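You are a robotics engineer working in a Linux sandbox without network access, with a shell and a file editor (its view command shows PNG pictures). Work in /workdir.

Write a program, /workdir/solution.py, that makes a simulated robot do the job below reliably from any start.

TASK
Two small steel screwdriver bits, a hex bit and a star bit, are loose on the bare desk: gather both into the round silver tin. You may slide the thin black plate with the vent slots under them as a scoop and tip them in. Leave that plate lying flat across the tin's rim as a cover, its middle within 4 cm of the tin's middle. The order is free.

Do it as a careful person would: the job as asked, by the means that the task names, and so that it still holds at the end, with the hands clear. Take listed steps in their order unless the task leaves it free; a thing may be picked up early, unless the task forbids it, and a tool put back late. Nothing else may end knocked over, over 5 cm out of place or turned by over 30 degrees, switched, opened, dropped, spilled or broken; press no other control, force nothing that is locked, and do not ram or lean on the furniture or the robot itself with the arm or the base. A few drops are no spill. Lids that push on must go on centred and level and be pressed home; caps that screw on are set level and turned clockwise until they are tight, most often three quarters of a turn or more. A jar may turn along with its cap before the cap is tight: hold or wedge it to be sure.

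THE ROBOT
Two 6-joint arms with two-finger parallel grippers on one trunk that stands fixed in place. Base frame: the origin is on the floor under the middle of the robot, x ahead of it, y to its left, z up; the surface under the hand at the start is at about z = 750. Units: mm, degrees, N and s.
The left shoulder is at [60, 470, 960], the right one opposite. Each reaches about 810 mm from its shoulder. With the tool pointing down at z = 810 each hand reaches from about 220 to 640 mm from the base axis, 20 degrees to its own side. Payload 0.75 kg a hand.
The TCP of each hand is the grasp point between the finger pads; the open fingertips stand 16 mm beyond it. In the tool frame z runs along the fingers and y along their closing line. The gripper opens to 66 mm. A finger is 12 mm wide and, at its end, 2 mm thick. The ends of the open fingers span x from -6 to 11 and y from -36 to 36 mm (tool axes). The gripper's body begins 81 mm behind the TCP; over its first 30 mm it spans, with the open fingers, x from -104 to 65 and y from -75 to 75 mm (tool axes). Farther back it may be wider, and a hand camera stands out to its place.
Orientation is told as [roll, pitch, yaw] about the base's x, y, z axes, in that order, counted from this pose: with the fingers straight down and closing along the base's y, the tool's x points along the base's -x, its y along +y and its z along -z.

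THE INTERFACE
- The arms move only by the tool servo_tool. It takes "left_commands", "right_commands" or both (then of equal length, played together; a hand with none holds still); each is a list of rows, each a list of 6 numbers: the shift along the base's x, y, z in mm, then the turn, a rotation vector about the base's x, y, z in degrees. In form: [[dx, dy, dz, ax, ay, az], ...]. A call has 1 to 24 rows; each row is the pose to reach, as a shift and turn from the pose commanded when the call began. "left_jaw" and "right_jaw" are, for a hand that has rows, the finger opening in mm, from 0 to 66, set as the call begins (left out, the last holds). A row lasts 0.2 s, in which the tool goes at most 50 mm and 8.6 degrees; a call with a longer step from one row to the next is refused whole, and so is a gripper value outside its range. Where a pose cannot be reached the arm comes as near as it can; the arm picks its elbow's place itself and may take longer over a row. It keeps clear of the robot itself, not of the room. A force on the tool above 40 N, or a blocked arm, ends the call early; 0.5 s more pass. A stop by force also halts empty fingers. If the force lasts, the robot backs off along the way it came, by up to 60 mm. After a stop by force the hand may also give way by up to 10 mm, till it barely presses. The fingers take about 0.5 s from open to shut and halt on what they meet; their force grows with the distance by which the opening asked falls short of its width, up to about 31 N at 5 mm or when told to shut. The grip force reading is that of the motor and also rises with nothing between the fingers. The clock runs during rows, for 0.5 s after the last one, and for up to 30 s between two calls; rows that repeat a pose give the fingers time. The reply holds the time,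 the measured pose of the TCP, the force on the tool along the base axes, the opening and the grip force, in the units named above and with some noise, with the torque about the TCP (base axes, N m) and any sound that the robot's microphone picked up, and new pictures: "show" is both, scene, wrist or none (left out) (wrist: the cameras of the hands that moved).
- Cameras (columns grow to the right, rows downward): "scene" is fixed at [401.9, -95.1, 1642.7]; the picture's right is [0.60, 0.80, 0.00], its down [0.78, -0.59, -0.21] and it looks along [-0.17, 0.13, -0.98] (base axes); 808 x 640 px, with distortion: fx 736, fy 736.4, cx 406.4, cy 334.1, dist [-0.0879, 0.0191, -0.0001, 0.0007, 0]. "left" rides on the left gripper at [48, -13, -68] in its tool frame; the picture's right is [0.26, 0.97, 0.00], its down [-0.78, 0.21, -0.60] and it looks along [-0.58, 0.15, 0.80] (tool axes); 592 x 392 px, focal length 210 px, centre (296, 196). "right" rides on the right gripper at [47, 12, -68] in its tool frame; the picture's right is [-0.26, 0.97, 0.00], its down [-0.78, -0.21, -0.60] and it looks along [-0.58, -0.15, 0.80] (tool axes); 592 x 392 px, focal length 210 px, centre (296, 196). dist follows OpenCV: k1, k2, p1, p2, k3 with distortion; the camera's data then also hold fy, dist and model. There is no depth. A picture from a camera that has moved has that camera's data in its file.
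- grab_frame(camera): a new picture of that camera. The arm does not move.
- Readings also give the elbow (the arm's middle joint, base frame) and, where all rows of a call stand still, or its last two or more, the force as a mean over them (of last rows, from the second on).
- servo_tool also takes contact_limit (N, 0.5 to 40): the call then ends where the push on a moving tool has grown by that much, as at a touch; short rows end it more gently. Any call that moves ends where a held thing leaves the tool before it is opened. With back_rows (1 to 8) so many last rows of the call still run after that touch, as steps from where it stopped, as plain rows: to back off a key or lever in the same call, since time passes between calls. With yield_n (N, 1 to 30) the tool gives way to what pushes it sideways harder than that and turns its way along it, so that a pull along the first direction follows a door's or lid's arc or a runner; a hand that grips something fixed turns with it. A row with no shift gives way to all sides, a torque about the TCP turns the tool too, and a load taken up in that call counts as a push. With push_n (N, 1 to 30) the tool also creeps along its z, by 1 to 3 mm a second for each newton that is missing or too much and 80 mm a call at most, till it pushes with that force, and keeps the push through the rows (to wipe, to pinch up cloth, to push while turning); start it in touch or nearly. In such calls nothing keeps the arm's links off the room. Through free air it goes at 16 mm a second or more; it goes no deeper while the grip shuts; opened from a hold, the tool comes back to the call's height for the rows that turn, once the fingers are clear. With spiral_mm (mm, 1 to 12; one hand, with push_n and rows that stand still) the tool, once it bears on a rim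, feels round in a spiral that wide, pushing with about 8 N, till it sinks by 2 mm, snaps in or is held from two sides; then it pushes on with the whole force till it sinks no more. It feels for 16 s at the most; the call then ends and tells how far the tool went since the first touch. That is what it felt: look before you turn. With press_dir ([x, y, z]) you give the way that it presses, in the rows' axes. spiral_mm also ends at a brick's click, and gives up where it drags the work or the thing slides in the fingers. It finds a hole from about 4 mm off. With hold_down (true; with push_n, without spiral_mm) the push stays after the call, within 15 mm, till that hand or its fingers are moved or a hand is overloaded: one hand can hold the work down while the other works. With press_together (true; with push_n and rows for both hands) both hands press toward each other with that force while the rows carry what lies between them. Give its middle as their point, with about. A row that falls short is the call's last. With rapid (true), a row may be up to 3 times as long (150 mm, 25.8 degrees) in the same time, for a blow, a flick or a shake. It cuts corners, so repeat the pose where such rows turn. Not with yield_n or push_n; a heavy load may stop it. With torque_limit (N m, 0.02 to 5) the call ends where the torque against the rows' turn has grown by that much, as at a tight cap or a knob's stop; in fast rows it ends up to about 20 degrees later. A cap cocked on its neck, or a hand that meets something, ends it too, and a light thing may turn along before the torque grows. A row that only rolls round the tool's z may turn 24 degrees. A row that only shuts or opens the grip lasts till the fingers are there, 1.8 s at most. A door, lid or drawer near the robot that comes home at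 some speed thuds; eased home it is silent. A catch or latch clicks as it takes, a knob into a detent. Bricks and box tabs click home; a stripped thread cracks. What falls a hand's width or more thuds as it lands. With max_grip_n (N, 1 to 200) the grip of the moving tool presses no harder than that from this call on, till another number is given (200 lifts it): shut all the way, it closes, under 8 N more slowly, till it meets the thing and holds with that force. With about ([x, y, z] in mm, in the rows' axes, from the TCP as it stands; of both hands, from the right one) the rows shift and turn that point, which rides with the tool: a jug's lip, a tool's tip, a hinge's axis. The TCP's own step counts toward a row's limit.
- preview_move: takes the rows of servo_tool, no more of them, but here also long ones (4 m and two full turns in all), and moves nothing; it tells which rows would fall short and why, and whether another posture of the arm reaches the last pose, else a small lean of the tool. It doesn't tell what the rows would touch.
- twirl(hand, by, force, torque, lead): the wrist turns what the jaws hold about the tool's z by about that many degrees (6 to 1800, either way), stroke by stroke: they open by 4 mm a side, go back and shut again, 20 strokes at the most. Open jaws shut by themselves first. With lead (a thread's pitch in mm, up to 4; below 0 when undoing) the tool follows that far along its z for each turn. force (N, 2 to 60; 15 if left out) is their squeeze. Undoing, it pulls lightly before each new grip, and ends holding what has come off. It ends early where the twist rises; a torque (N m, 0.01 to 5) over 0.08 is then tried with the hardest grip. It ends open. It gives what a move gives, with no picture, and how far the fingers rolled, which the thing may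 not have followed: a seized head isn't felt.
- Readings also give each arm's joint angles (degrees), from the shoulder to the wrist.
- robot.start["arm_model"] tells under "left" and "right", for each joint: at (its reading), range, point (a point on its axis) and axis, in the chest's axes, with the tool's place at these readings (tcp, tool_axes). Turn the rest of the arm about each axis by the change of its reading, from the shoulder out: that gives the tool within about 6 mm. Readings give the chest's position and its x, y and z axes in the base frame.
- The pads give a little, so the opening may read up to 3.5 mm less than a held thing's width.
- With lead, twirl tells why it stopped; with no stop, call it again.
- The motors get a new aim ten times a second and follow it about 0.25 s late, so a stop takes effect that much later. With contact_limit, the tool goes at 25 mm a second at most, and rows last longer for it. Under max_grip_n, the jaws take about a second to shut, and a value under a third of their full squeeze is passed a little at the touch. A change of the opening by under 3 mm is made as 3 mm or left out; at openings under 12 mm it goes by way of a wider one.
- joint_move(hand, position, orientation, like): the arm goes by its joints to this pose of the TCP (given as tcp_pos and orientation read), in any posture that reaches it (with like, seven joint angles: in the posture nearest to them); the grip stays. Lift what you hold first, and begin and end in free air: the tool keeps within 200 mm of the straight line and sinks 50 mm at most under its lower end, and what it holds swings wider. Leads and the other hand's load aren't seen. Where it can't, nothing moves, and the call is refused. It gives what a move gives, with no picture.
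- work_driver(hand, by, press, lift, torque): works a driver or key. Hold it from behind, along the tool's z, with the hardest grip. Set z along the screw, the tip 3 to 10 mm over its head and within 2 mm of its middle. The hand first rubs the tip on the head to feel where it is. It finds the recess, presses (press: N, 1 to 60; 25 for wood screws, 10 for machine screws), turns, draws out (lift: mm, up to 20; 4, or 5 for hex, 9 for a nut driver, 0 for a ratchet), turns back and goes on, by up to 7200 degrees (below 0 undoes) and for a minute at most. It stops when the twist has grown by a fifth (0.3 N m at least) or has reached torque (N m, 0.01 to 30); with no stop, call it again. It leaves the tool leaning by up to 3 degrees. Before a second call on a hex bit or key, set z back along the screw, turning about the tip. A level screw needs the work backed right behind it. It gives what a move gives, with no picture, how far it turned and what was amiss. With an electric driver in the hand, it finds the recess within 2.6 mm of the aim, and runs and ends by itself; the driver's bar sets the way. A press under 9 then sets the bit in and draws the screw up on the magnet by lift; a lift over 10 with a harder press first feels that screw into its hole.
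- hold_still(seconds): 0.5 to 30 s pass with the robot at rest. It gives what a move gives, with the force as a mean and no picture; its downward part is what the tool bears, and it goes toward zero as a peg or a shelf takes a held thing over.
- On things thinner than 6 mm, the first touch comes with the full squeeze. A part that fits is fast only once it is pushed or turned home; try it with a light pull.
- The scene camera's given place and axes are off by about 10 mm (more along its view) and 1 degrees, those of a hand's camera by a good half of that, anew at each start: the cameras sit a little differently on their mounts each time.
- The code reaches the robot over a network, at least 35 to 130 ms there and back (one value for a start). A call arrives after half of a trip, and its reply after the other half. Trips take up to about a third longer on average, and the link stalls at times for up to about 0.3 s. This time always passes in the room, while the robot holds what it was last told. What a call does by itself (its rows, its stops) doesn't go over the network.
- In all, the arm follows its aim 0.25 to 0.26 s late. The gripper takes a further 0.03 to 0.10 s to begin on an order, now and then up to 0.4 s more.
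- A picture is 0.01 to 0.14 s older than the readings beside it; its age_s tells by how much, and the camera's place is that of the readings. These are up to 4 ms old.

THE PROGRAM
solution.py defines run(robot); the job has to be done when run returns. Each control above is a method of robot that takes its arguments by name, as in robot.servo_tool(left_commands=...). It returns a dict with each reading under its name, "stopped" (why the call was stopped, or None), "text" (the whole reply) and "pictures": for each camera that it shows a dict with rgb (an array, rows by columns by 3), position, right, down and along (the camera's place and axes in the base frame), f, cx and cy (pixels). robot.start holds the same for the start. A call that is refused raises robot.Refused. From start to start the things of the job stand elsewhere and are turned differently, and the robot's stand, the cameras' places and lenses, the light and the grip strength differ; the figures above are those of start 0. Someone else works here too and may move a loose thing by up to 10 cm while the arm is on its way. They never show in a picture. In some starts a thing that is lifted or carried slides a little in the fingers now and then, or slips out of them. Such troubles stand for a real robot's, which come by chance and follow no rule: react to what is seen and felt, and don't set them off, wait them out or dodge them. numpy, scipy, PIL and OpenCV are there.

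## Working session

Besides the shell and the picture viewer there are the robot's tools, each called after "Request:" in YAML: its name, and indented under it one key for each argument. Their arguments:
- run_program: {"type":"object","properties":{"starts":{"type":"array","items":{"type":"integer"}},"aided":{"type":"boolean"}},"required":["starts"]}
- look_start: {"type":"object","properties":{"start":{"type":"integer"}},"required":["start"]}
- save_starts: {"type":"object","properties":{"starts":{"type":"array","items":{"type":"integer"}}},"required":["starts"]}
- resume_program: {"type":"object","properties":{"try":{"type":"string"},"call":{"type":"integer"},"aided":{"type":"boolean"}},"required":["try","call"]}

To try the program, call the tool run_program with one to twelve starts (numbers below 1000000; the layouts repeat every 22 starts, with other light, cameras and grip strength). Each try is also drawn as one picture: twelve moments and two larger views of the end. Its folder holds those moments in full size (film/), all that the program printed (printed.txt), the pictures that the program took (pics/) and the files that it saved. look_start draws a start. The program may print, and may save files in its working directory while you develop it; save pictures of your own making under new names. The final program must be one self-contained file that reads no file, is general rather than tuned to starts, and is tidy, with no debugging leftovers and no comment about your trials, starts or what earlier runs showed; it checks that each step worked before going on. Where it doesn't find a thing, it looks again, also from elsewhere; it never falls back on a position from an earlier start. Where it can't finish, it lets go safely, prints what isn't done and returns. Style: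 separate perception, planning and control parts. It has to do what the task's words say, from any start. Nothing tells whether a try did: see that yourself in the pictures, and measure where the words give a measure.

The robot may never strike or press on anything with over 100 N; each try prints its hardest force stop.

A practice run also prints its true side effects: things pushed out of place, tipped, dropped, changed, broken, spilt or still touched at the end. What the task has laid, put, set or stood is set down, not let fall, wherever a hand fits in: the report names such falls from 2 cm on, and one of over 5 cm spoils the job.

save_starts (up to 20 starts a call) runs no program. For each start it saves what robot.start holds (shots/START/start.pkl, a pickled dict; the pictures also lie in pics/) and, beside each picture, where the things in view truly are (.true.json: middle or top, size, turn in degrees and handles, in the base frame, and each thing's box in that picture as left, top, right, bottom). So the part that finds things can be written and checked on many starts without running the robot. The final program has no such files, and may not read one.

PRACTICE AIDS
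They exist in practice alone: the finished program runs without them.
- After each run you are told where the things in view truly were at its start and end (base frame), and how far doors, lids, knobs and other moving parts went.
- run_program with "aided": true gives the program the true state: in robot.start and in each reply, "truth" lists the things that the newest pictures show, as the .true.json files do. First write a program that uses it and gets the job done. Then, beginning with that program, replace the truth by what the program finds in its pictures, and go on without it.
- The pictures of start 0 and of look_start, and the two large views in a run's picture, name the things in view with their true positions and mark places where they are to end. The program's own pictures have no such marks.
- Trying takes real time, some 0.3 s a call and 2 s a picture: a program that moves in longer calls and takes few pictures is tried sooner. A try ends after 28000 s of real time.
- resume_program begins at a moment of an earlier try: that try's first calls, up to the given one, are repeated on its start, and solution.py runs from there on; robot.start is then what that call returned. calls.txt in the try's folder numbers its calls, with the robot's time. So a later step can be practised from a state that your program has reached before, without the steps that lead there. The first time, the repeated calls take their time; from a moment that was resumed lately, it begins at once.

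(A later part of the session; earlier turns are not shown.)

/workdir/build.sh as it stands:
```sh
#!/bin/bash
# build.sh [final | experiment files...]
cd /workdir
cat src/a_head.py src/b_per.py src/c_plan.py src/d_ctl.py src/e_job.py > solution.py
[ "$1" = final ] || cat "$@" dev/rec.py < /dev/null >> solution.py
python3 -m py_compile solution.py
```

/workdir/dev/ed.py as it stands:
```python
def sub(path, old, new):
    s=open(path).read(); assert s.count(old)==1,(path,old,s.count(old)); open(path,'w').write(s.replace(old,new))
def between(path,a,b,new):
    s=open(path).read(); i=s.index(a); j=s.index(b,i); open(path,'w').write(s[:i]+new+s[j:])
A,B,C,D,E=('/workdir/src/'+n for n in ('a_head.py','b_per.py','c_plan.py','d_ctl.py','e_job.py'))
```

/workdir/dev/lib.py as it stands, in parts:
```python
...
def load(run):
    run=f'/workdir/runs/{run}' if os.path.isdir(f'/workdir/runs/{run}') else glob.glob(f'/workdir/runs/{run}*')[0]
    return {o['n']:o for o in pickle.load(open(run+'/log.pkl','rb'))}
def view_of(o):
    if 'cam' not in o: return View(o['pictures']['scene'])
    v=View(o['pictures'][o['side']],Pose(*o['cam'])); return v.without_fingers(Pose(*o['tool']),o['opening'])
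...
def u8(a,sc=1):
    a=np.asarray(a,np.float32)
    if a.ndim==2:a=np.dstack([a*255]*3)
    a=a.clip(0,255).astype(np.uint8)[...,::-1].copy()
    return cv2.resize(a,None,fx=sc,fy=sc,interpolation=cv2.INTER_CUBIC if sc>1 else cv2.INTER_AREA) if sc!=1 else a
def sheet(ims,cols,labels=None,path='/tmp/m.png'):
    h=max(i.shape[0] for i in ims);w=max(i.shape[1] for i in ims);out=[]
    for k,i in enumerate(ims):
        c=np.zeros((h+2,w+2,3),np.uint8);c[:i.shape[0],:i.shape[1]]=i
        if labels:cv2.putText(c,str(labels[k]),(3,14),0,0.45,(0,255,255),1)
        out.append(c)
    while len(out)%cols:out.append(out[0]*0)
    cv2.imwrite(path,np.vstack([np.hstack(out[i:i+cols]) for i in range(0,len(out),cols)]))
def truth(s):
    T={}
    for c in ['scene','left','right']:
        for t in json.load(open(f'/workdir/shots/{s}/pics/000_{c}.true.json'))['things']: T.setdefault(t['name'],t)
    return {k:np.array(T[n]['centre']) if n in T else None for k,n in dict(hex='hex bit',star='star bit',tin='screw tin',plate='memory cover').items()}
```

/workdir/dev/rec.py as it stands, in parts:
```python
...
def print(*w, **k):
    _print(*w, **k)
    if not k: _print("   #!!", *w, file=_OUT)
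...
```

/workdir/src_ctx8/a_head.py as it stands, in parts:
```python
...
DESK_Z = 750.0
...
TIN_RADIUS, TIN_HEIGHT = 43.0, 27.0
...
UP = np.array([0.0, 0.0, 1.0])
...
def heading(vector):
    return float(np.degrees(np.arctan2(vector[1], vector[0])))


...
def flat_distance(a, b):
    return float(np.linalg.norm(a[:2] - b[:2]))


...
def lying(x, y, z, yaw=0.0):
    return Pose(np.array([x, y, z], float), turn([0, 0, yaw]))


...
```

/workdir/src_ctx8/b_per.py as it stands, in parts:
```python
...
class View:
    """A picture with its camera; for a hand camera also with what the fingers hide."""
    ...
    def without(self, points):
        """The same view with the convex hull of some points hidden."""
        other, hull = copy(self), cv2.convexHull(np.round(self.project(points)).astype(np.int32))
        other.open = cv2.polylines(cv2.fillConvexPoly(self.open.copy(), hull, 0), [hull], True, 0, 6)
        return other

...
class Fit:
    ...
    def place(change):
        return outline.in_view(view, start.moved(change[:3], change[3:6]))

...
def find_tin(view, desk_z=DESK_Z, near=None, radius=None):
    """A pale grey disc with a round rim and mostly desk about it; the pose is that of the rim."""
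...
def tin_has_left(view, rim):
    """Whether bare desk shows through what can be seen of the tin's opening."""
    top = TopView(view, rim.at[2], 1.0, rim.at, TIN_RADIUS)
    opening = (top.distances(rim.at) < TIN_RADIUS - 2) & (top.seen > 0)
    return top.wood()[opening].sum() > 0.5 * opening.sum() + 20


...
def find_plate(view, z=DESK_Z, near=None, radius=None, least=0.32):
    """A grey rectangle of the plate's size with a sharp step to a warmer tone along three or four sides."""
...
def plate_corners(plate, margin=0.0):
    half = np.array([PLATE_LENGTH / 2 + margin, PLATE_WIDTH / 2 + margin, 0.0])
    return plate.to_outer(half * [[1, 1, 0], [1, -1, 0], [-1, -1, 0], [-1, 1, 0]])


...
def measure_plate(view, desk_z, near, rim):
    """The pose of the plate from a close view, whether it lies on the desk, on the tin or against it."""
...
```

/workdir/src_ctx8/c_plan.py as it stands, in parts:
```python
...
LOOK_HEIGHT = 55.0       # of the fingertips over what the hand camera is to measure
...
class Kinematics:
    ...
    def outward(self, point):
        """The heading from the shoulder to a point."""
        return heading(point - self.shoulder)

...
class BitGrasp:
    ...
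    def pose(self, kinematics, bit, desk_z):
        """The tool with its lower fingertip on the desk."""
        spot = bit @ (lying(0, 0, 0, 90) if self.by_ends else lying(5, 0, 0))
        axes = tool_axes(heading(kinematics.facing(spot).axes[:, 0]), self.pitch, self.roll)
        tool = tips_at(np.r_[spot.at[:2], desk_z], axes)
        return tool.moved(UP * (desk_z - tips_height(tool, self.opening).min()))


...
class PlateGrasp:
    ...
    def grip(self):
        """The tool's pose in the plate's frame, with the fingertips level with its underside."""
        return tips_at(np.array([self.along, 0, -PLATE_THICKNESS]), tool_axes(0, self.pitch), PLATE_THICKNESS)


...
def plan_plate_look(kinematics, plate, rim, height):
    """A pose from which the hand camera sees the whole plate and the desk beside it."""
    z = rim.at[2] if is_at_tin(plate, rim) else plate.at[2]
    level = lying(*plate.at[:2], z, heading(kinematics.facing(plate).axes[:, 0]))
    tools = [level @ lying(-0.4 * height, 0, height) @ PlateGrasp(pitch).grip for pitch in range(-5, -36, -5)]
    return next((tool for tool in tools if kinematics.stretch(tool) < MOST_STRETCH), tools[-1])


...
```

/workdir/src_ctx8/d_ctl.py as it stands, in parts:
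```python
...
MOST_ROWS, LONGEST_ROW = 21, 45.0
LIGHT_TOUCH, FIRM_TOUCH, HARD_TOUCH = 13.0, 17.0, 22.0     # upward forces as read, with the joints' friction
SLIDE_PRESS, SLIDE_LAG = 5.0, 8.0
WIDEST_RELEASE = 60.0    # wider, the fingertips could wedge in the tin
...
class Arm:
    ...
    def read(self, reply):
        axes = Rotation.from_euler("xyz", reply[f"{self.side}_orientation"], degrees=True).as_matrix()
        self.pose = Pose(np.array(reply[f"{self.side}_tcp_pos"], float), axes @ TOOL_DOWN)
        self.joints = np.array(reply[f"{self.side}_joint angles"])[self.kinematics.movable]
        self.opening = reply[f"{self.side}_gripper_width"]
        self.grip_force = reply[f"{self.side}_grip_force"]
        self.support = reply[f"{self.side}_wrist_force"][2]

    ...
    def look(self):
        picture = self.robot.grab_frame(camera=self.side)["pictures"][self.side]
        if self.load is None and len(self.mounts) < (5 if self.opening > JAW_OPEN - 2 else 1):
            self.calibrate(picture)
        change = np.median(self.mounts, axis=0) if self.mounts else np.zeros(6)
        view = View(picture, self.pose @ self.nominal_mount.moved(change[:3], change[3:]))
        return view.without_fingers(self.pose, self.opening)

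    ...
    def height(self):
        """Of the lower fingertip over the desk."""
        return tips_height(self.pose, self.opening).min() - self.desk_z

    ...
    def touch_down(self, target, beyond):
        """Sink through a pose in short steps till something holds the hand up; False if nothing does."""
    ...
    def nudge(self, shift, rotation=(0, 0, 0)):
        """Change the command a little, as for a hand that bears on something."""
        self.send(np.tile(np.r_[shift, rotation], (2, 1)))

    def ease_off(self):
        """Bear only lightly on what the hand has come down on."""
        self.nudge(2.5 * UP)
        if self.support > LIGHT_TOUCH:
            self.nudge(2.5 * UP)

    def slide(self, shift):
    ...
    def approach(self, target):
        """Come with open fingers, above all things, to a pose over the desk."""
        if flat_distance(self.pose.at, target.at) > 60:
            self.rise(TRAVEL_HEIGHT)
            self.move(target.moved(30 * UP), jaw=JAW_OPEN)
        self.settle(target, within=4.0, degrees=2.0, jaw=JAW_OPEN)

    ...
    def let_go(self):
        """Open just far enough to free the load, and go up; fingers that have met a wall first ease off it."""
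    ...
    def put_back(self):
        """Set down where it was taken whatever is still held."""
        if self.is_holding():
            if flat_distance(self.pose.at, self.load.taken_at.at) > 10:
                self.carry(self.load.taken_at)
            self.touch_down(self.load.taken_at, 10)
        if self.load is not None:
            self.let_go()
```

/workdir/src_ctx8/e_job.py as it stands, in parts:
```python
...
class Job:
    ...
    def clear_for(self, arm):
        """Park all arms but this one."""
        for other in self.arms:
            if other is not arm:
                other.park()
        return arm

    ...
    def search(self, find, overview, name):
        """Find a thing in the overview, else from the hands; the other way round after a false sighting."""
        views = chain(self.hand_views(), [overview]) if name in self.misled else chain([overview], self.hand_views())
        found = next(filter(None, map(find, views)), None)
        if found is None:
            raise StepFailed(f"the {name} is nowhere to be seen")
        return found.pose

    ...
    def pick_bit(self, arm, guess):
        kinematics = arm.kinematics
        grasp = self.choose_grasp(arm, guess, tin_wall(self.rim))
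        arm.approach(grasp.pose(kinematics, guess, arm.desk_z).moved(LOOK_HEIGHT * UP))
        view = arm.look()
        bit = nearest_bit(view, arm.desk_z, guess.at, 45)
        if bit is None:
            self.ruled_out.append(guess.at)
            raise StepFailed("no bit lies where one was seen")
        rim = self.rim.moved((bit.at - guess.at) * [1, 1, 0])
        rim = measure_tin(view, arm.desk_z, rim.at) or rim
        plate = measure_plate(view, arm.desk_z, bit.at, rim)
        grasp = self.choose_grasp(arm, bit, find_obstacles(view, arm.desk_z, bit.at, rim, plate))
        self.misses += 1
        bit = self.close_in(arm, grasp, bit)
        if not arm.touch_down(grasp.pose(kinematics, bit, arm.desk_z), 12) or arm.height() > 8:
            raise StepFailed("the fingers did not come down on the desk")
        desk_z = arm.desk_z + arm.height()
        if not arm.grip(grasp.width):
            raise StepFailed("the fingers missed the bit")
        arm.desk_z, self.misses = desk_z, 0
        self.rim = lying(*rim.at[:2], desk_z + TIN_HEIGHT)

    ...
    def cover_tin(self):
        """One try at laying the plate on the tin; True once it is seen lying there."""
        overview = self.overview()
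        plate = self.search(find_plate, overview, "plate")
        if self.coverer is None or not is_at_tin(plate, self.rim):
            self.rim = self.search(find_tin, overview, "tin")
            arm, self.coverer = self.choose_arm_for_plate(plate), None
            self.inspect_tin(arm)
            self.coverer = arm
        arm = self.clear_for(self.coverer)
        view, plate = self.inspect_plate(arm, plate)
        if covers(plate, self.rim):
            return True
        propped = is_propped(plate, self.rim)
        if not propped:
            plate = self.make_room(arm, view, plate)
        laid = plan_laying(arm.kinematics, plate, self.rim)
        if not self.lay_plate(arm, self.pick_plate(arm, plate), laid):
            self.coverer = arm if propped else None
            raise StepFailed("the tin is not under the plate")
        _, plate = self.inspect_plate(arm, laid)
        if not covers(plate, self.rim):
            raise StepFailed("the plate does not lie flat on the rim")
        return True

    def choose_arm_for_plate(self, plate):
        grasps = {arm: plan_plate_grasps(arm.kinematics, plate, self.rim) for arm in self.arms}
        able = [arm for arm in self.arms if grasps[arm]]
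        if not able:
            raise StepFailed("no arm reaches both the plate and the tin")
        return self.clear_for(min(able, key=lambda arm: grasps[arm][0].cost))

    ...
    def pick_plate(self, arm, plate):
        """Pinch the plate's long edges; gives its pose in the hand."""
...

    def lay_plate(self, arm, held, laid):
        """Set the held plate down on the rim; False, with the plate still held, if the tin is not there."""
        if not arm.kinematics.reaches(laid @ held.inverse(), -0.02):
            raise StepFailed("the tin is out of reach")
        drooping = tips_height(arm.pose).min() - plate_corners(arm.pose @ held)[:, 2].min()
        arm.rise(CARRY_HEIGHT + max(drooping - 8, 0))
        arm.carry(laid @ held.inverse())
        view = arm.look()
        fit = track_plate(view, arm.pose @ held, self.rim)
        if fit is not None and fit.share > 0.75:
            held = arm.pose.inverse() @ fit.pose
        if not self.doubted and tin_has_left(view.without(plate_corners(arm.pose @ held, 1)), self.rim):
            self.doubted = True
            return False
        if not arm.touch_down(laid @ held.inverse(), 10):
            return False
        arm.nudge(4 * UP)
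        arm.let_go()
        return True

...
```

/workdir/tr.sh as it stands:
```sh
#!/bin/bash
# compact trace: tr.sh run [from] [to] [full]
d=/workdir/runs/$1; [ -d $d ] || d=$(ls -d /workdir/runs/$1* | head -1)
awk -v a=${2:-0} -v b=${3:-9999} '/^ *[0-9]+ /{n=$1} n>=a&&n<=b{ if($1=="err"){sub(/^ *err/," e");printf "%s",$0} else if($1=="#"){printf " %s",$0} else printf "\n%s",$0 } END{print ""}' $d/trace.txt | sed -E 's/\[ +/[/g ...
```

Request:
run_program:
  starts: [98]
  aided: true

```text
start 98: the program ran to its end; ended at 797 s after 792 calls; force stops 1, the hardest at 40 N; side effects: none; picture: runs/039_start98/film.png
truly, at the start (base frame, mm): hex bit middle [446.0, -140.0, 752.0], turned -90.0 degrees; screw tin middle [385.0, -16.0, 764.0], turned 94.0 degrees; star bit middle [416.0, 50.0, 752.0], turned -90.0 degrees; memory cover middle [350.0, 130.0, 751.0], turned -90.0 degrees; stickered netbook right touchpad button middle [459.0, 181.0, 775.0], slid to -0.0 (shut 0.0, open 1.0); stickered netbook left touchpad button middle [452.0, 221.0, 775.0], slid to -0.0 (shut 0.0, open 1.0); dusting brush middle [418.0, -231.0, 756.0], turned 23.0 degrees; rubber pad middle [372.0, 11.0, 753.0], turned 179.0 degrees; toothbrush middle [442.0, -283.0, 756.0], turned 21.0 degrees; plain netbook right touchpad button middle [304.0, 393.0, 775.0], slid to -0.0 (shut 0.0, open 1.0); stickered netbook lid middle [548.0, 218.0, 782.0], turned to -0.0 degrees (shut 0.0, open 115.0); stickered netbook top cover middle [543.0, 217.0, 765.0], turned -80.0 degrees; stickered netbook middle [555.0, 219.0, 762.0], turned -80.0 degrees; plain netbook left touchpad button middle [285.0, 428.0, 775.0], slid to -0.0 (shut 0.0, open 1.0);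 long flat screwdriver middle [484.0, -316.0, 763.0], turned 30.0 degrees; plain netbook power button middle [478.0, 389.0, 776.0], slid to -0.0 (shut 0.0, open 1.0)
truly, at the end (base frame, mm): hex bit middle [405.0, -198.0, 752.0], turned 90.0 degrees; screw tin middle [383.0, -25.0, 764.0], turned 87.0 degrees; star bit middle [409.0, 54.0, 752.0], turned -58.0 degrees; memory cover middle [350.0, 130.0, 751.0], turned -90.0 degrees; dusting brush middle [418.0, -231.0, 756.0], turned 23.0 degrees; toothbrush middle [442.0, -283.0, 756.0], turned 21.0 degrees; long flat screwdriver middle [484.0, -316.0, 763.0], turned 30.0 degrees; case screw middle [406.0, -1.0, 753.0], turned 101.0 degrees; rubber pad middle [373.0, 4.0, 753.0], turned 174.0 degrees; charging plug middle [636.0, -210.0, 756.0], turned 8.0 degrees; plain netbook left touchpad button middle [285.0, 428.0, 775.0], slid to -0.0 (shut 0.0, open 1.0); plain netbook right touchpad button middle [304.0, 393.0, 775.0], slid to -0.0 (shut 0.0, open 1.0); plain netbook top cover middle [365.0, 449.0, 765.0], turned -61.0 degrees; plain netbook middle [370.0, 452.0, 761.0], turned -61.0 degrees; charging lead middle [715.0, -331.0, 753.0]; spare netbook keyboard middle [385.0, -530.0, 752.0], turned -86.0 degrees
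truly, parts that move: stickered netbook right touchpad button slides from 0 (shut) to 1 (open) mm: -0 at the start, -0 to -0 on the way, -0 at the end; stickered netbook left touchpad button slides from 0 (shut) to 1 (open) mm: -0 at the start, -0 to -0 on the way, -0 at the end; plain netbook right touchpad button slides from 0 (shut) to 1 (open) mm: -0 at the start, -0 to -0 on the way, -0 at the end; stickered netbook lid turns from 0 (shut) to 115 (open) degrees: -0 at the start, -0 to -0 on the way, -0 at the end; plain netbook left touchpad button slides from 0 (shut) to 1 (open) mm: -0 at the start, -0 to -0 on the way, -0 at the end; plain netbook power button slides from 0 (shut) to 1 (open) mm: -0 at the start, -0 to -0 on the way, -0 at the end; plain netbook lid turns from 0 (shut) to 115 (open) degrees: 134.3 at the start, 134.3 to 134.3 on the way, 134.3 at the end; power supply switch turns from -12 (shut) to 12 (open) degrees: -12 at the start, -12 to -12 on the way, -12 at the end
left 0 16>16 w3.1 d0.0,0.0 g2.2 | STOP stopped in row 1 (left hand): the force on the to w7.7 | 13>13 w2.8 d0.0,0.0 g2.2 | 16>16 w3.1 d0.0,0.0 g3.3 | 17>17 w3.1 d0.0,0.0 g1.0 | STOP  it was w12.6 | 15>15 w3.1 d0.0,0.0 g2.3 | 14>14 w3.1 d0.0,0.0 g0.8 | 14>14 w2.8 d0.0,0.0 g1.8 | 15>15 w2.8 d0.0,0.0 g2.1 | 16>16 w2.8 d0.0,0.0 g1.8 | STOP  it was w19.6
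left 9 14>5 w3.1 d0.4,0.2 g0.5 | 15>4 w3.1 d0.6,0.0 g0.1 | 15>7 w2.8 d1.0,0.2 g0.9 | 16>9 w3.1 d0.3,0.2 g0.6 | 17>6 w3.1 d0.5,0.1 g1.0 | STOP  it was w15.7 | 17>9 w3.1 d0.6,0.2 g0.7 | 17>7 w2.8 d0.8,0.1 g1.7 | 16>9 w2.8 d0.5,0.2 g0.6 | 19>10 w2.8 d0.4,0.1 g0.7 | 17>7 w3.1 d0.5,0.1 g2.2 | 11>4 w3.1 d0.3,0.2 g0.2
right 0 11>11 w3.1 d0.0,0.0 g1.9 | 14>14 w3.1 d0.0,0.0 g5.2 | 12>12 w3.1 d0.0,0.0 g1.7 | 13>13 w2.8 d0.0,0.0 g1.4 | 14>14 w3.1 d0.0,0.0 g4.0 | 15>15 w2.8 d0.0,0.0 g2.1 | 13>13 w3.1 d0.0,0.0 g2.2 | 12>12 w3.1 d0.0,0.0 g3.0 | 16>16 w2.8 d0.0,0.0 g2.5 | 16>16 w3.1 d0.0,0.0 g2.9 | 17>17 w2.8 d0.0,0.0 g3.8 | 15>15 w3.1 d0.0,0.0 g1.9
right 9 15>4 w3.1 d0.1,0.0 g1.2 | 14>4 w2.8 d0.2,0.2 g0.5 | 15>6 w2.8 d0.2,0.1 g1.7 | 14>4 w3.1 d0.3,0.1 g0.8 | 13>3 w2.8 d0.4,0.1 g0.2 | 12>1 MISS w0.0 d0.2,0.0 g2.2 | 12>1 w3.1 d1.6,0.0 g0.6 | 14>4 w2.8 d0.2,0.1 g1.9 | 13>2 w2.8 d0.3,0.1 g0.8 | 15>4 w2.8 d0.4,0.1 g2.8 | 14>5 w3.1 d0.2,0.1 g1.9 | 18>6 w2.8 d0.2,0.0 g0.5
```

```bash
cd /workdir && n=$(grep -n " w0.0 " runs/039_start98/trace.txt | head -1 | cut -d: -f2 | awk '{print $1}'); echo $n; ./tr.sh 039_start98 $((n-13)) $((n+8)) full | cut -c1-170; cat > /tmp/v.py <<E
exec(open('/workdir/dev/lib.py').read())
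L=load('039_start98')
ks=[k for k in L if 'cam' in L[k] and $n-16<k<$n+12]
sheet([u8(L[k]['pictures']['right']['rgb'][60:260,150:450]) for k in ks],3,ks)
E
python3 /tmp/v.py
```

```text
582

569 picture right # find_bits [[434 -162.3 752] y1 s0.38] # plan_bit_grasps [G(e0 p4 r0 o20.0 c2.5)]
570 r p[443.3 -162.9 786.9] o[4.8 4.4 1.1] Fz-7.3 w19.9 e [-0.6 0.6 -3.4]
571 r p[443.1 -163.1 790.5] o[5.2 4.3 0.9] Fz-6.4 w19.9 e [-0.8 0.4 0.2]
572 picture right # find_bits [[431.5 -162.3 752] y1 s0.43]
573 r p[443 -164.3 781.8] o[5.2 3.7 1.3] Fz5.1 w19.9 e [1.6 -0.9 4.5]
574 r p[440.8 -163.7 777.1] o[5 4 1.5] Fz5.2 w19.9 e [-0.6 -0.3 -0.2]
575 picture right # find_bits [[431 -161.6 752] y2 s0.39]
576 r p[440.8 -161.8 769.9] o[5 3.9 1.5] Fz4.9 w19.9 e [-0.1 0.9 -0.4]
577 r p[440.8 -161.8 767.3] o[4.9 3.9 1.5] Fz5.5 w19.9 e [0 0 -0.1]
578 r p[440.8 -161.3 764.2] o[4.9 3.8 1.5] Fz6.0 w19.9 e [0 0.5 -0.6]
579 r p[440.9 -161.2 764.2] o[5 3.8 1.5] Fz8.8 w19.9 e [0.1 0.1 2.5]
580 r p[440.9 -161.1 764.2] o[5 3.8 1.5] Fz12.0 w20.3 g2 e [0 0.1 2.5]
581 r p[440.8 -161.3 764.2] o[4.9 3.9 1.5] Fz0.7 w19.9 
582 r p[440.3 -160.8 766.3] o[4.9 4 1.5] Fz1.9 w0.0 g19 
583 r p[437.7 -162.4 766.7] o[4.4 4.8 1.5] Fz-3.0 w0.0 g19 
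584 r p[437.8 -162.2 766.9] o[4.4 4.8 1.6] Fz-2.1 w16.1 
585 r p[439.6 -160.8 802.1] o[4.6 4.3 1.4] Fz-9.7 w16.1 e [1.8 1.4 6.2]
586 r p[437.3 -162 798.9] o[4.8 4.5 2] Fz4.5 w16.1 e [-0.5 0.2 3] # plan_bit_grasps [G(e0 p4 r0 o20.0 c2.5)]
587 r p[445 -162.7 800.6] o[0 4.1 0.4] Fz3.5 w66.1 e [1.1 -0.6 0.1]
588 picture right # find_bits [[433.8 -161.4 752] y2 s0.40] # plan_bit_grasps [G(e0 p4 r0 o20.0 c2.5)]
589 r p[442.8 -161.4 788.8] o[-0.2 4 2.1] Fz5.7 w19.9 e [-0.8 -0.3 -0.7]
590 picture right # find_bits [[433 -160.6 752] y1 s0.42]
```

View /tmp/m.png

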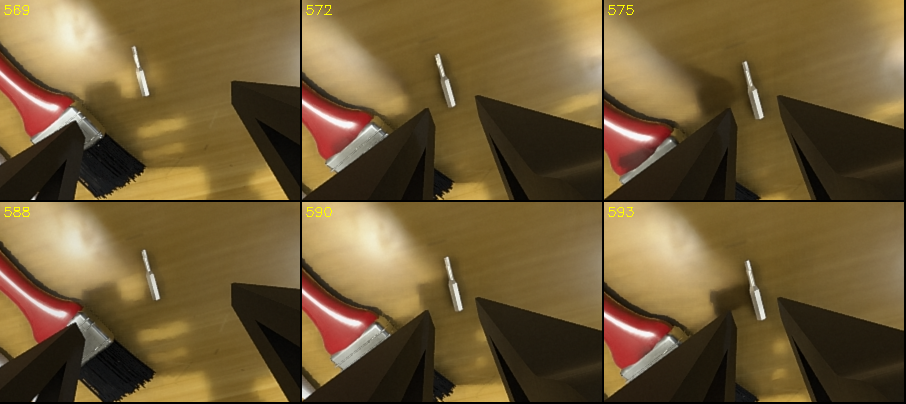

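```bash
cd /workdir && cat > /tmp/s.py <<'E'
exec(open('/workdir/dev/lib.py').read())
free=[];bit=[];pl=[];rel=[]
for r in sorted(glob.glob('/workdir/runs/02[6-9]_*')+glob.glob('/workdir/runs/030_*')):
    if not os.path.exists(r+'/log.pkl'): continue
    L=load(os.path.basename(r))
    for n,o in L.items():
        if o['kind']!='servo_tool': continue
        s='left' if 'left_commands' in o['args'] else 'right'
        j=o['args'].get(s+'_jaw')
        F=lambda k:L[k][s+'_wrist_force'][2]
        prev=[k for k in range(n-1,max(n-12,0),-1) if L[k]['kind']=='servo_tool']
        if j==0.0 and len(o['args'][s+'_commands'])==4:
            bit.append(F(prev[0]))
            fr=[F(k) for k in prev[:6] if 'err' in L[k] and abs(L[k]['err'][2])<0.8]
            if fr: free.append(fr[0])
        if j==47.0: pl.append(F(prev[0]))
        if j==60.0: rel.append(F(prev[0]))
for n,a in (('free',free),('bit',bit),('plate',pl),('release',rel)): print(n,len(a),np.percentile(a,[0,5,25,50,75,95,100]))
E
python3 /tmp/s.py; cat > /tmp/v.py <<'E'
exec(open('/workdir/dev/lib.py').read())
from PIL import Image
def view(f):
    p=json.load(open(f[:-4]+'.json')); p['rgb']=np.array(Image.open(f).convert('RGB')); return View(p)
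for n in ('160','194','234','263'):
    v=view(f'/workdir/runs/031_start98/pics/{n}_scene.png')
    for z,near,rad in ((DESK_Z,None,None),(DESK_Z+TIN_HEIGHT,np.array([381,-17.]),100)):
        f=find_plate(v,z,near,rad,least=0.02); print(n,z,f and (f.pose.at,round(heading(f.pose.axes[:,0])),round(f.score,2)))
for n in ('004','061','120'):
    v=view(f'/workdir/runs/031_start98/pics/{n}_scene.png')
    f=find_plate(v,DESK_Z+TIN_HEIGHT,np.array([400,-22.]),70,least=0.02); print('bare',n,f and (f.pose.at,round(f.score,2)))
E
python3 /tmp/v.py
```

```text
free 51 [-7.5 -2.5  4.2  5.1  6.1  7.4  8.9]
bit 59 [ 7.7  9.  11.1 12.2 13.1 15.3 16.2]
plate 69 [ 4.5  5.2  7.6 10.1 12.5 15.5 19.2]
release 69 [-7.  -1.2  0.3  4.5  6.5  9.9 16.1]
160 750.0 (array([414. ,  -6. , 751.5]), 90, 0.48)
160 777.0 (array([401. ,  -7. , 778.5]), 90, 0.54)
194 750.0 (array([412. ,  -6. , 751.5]), 90, 0.46)
194 777.0 (array([399. ,  -7. , 778.5]), 90, 0.6)
234 750.0 (array([408. ,  -6. , 751.5]), 90, 0.27)
234 777.0 (array([397. ,  -7. , 778.5]), 90, 0.48)
263 750.0 (array([408. ,  -6. , 751.5]), 90, 0.27)
263 777.0 (array([397. ,  -7. , 778.5]), 90, 0.47)
bare 004 (array([418. , -18. , 778.5]), 0.04)
bare 061 (array([416. , -20. , 778.5]), 0.04)
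bare 120 (array([416. , -20. , 778.5]), 0.04)
```

```bash
cd /workdir && cat > /tmp/v.py <<'E'
exec(open('/workdir/dev/lib.py').read())
from multiprocessing import Pool
def bare(s):
    st=pickle.load(open(f'/workdir/shots/{s}/start.pkl','rb')); T=truth(s)
    if T['tin'] is None or T['plate'] is None: return None
    v=View(st['pictures']['scene']); t=find_tin(v)
    if t is None: return None
    f=find_plate(v,DESK_Z+TIN_HEIGHT,t.pose.at,110,least=0.02)
    if f is None: return 0
    return f.score if flat_distance(f.pose.at-t.pose.at,T['plate']-T['tin'])>35 else 0
def rec(r):
    if not os.path.exists(r+'/log.pkl'): return []
    L=load(os.path.basename(r)); out=[]; rim=None
    for n,o in L.items():
        if o['kind']=='grab_frame' and o['args']['camera']=='scene':
            v=view_of(o); t=find_tin(v)
            if rim is None: rim=t and t.pose; continue
            if t is None or t.score<0.5:
                a=find_plate(v,least=0.02); b=find_plate(v,DESK_Z+TIN_HEIGHT,rim.at,110,least=0.02)
                out.append((os.path.basename(r)[:13],n,a and round(a.score,2),b and round(b.score,2),b and round(flat_distance(b.pose.at,rim.at))))
    return out
with Pool(8) as p:
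    b=[x for x in p.map(bare,list(range(40))+list(range(2000,2060))) if x is not None]
    print(len(b),np.sort(b)[-8:].tolist())
    print([y for x in p.map(rec,sorted(glob.glob('/workdir/runs/02[3-9]_*')+glob.glob('/workdir/runs/030_*'))) for y in x])
E
time python3 /tmp/v.py
```

```text
100 [0.21202720701694489, 0.23934298753738403, 0.2572368383407593, 0.26401111483573914, 0.2647564113140106, 0.2675628662109375, 0.28169408440589905, 0.3739190995693207]
[('023_start1003', 114, 0.27, 0.14, 89), ('023_start1003', 141, 0.27, 0.14, 89), ('023_start1003', 168, 0.27, 0.14, 89), ('023_start1003', 195, 0.27, 0.13, 89), ('023_start1003', 222, 0.27, 0.14, 89), ('023_start1003', 249, 0.27, 0.13, 89), ('023_start1003', 276, 0.27, 0.14, 89), ('023_start1003', 303, 0.27, 0.14, 89), ('023_start1004', 90, 0.83, 0.88, 37), ('023_start1004', 99, 0.83, 0.88, 37), ('023_start1004', 108, 0.83, 0.88, 37), ('023_start1004', 117, 0.83, 0.88, 37), ('023_start1004', 126, 0.83, 0.88, 37), ('023_start1004', 138, 0.83, 0.88, 37), ('023_start1004', 147, 0.83, 0.88, 37), ('023_start1004', 156, 0.83, 0.88, 37), ('023_start1004', 165, 0.83, 0.88, 37), ('027_start1004', 38, 0.83, 0.84, 40), ('030_start1021', 356, 0.21, 0.33, 6)]
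real	0m35.463s
user	1m1.288s
sys	0m2.554s
```

```bash
cd /workdir && cat > /tmp/e.py <<'E'
exec(open('/workdir/dev/ed.py').read())
sub(D,'''LIGHT_TOUCH, FIRM_TOUCH, HARD_TOUCH = 13.0, 17.0, 22.0     # upward forces as read, with the joints' friction
''','''LIGHT_TOUCH, FIRM_TOUCH, HARD_TOUCH = 10.0, 17.0, 22.0     # upward forces as read, with the joints' friction
STIFFNESS = 1.2          # N for each mm that the command lies beyond what the hand touches
''')
sub(D,'''    def ease_off(self):
        """Bear only lightly on what the hand has come down on."""
        self.nudge(2.5 * UP)
        if self.support > LIGHT_TOUCH:
            self.nudge(2.5 * UP)
''','''    def ease_off(self, force=LIGHT_TOUCH):
        """Bear no harder than this on what the hand has come down on; friction keeps the hand in place."""
        if self.support > force + 1:
            self.nudge(min((self.support - force) / STIFFNESS, 12) * UP)
''')
sub(D,'''            self.touch_down(self.load.taken_at, 10)
''','''            self.touch_down(self.load.taken_at, 10)
            self.ease_off(0)
''')
sub(E,'''        desk_z = arm.desk_z + arm.height()
        if not arm.grip(grasp.width):''','''        desk_z = arm.desk_z + arm.height()
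        arm.ease_off()
        if not arm.grip(grasp.width):''')
sub(E,'''        arm.nudge(4 * UP)
        arm.let_go()''','''        arm.ease_off(0)
        arm.let_go()''')
sub(E,'''        plate = self.search(find_plate, overview, "plate")
''','''        plate = self.plate_at_tin(overview) or self.search(find_plate, overview, "plate")
''')
sub(E,'''        if not self.lay_plate(arm, self.pick_plate(arm, plate), laid):''','''        if not self.lay_plate(arm, self.pick_plate(arm, plate), laid, propped):''')
sub(E,'''    def lay_plate(self, arm, held, laid):''','''    def lay_plate(self, arm, held, laid, off_the_tin):''')
sub(E,'''        if not self.doubted and tin_has_left(view.without(plate_corners(arm.pose @ held, 1)), self.rim):
''','''        past_the_plate = view.without(plate_corners(arm.pose @ held, 1))
        if not (off_the_tin or self.doubted) and tin_has_left(past_the_plate, self.rim):
''')
sub(E,'''    def choose_arm_for_plate(self, plate):''','''    def plate_at_tin(self, overview):
        """A handled plate that the overview does not show may lie on the dark tin: its pose from close, or None."""
        if self.coverer is None or ("plate" not in self.misled and find_plate(overview)):
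            return None
        arm = self.clear_for(self.coverer)
        laid = lying(*self.rim.at, arm.kinematics.outward(self.rim.at))
        arm.approach(plan_plate_look(arm.kinematics, laid, self.rim, LOOK_HEIGHT))
        return measure_plate(arm.look(), arm.desk_z, laid.at, self.rim)

    def choose_arm_for_plate(self, plate):''')
E
python3 /tmp/e.py
cat > dev/exp_blind.py <<'E'


_covers, _find_plate, _state = covers, find_plate, {"hits": 0}
def covers(plate, rim):
    ok = _covers(plate, rim)
    _state["hits"] += ok
    return ok and _state["hits"] > 1
def find_plate(view, z=DESK_Z, near=None, radius=None, least=0.32):
    return None if _state["hits"] and near is None else _find_plate(view, z, near, radius, least)
E
./build.sh dev/exp_blind.py
```

```text
(no output)
```

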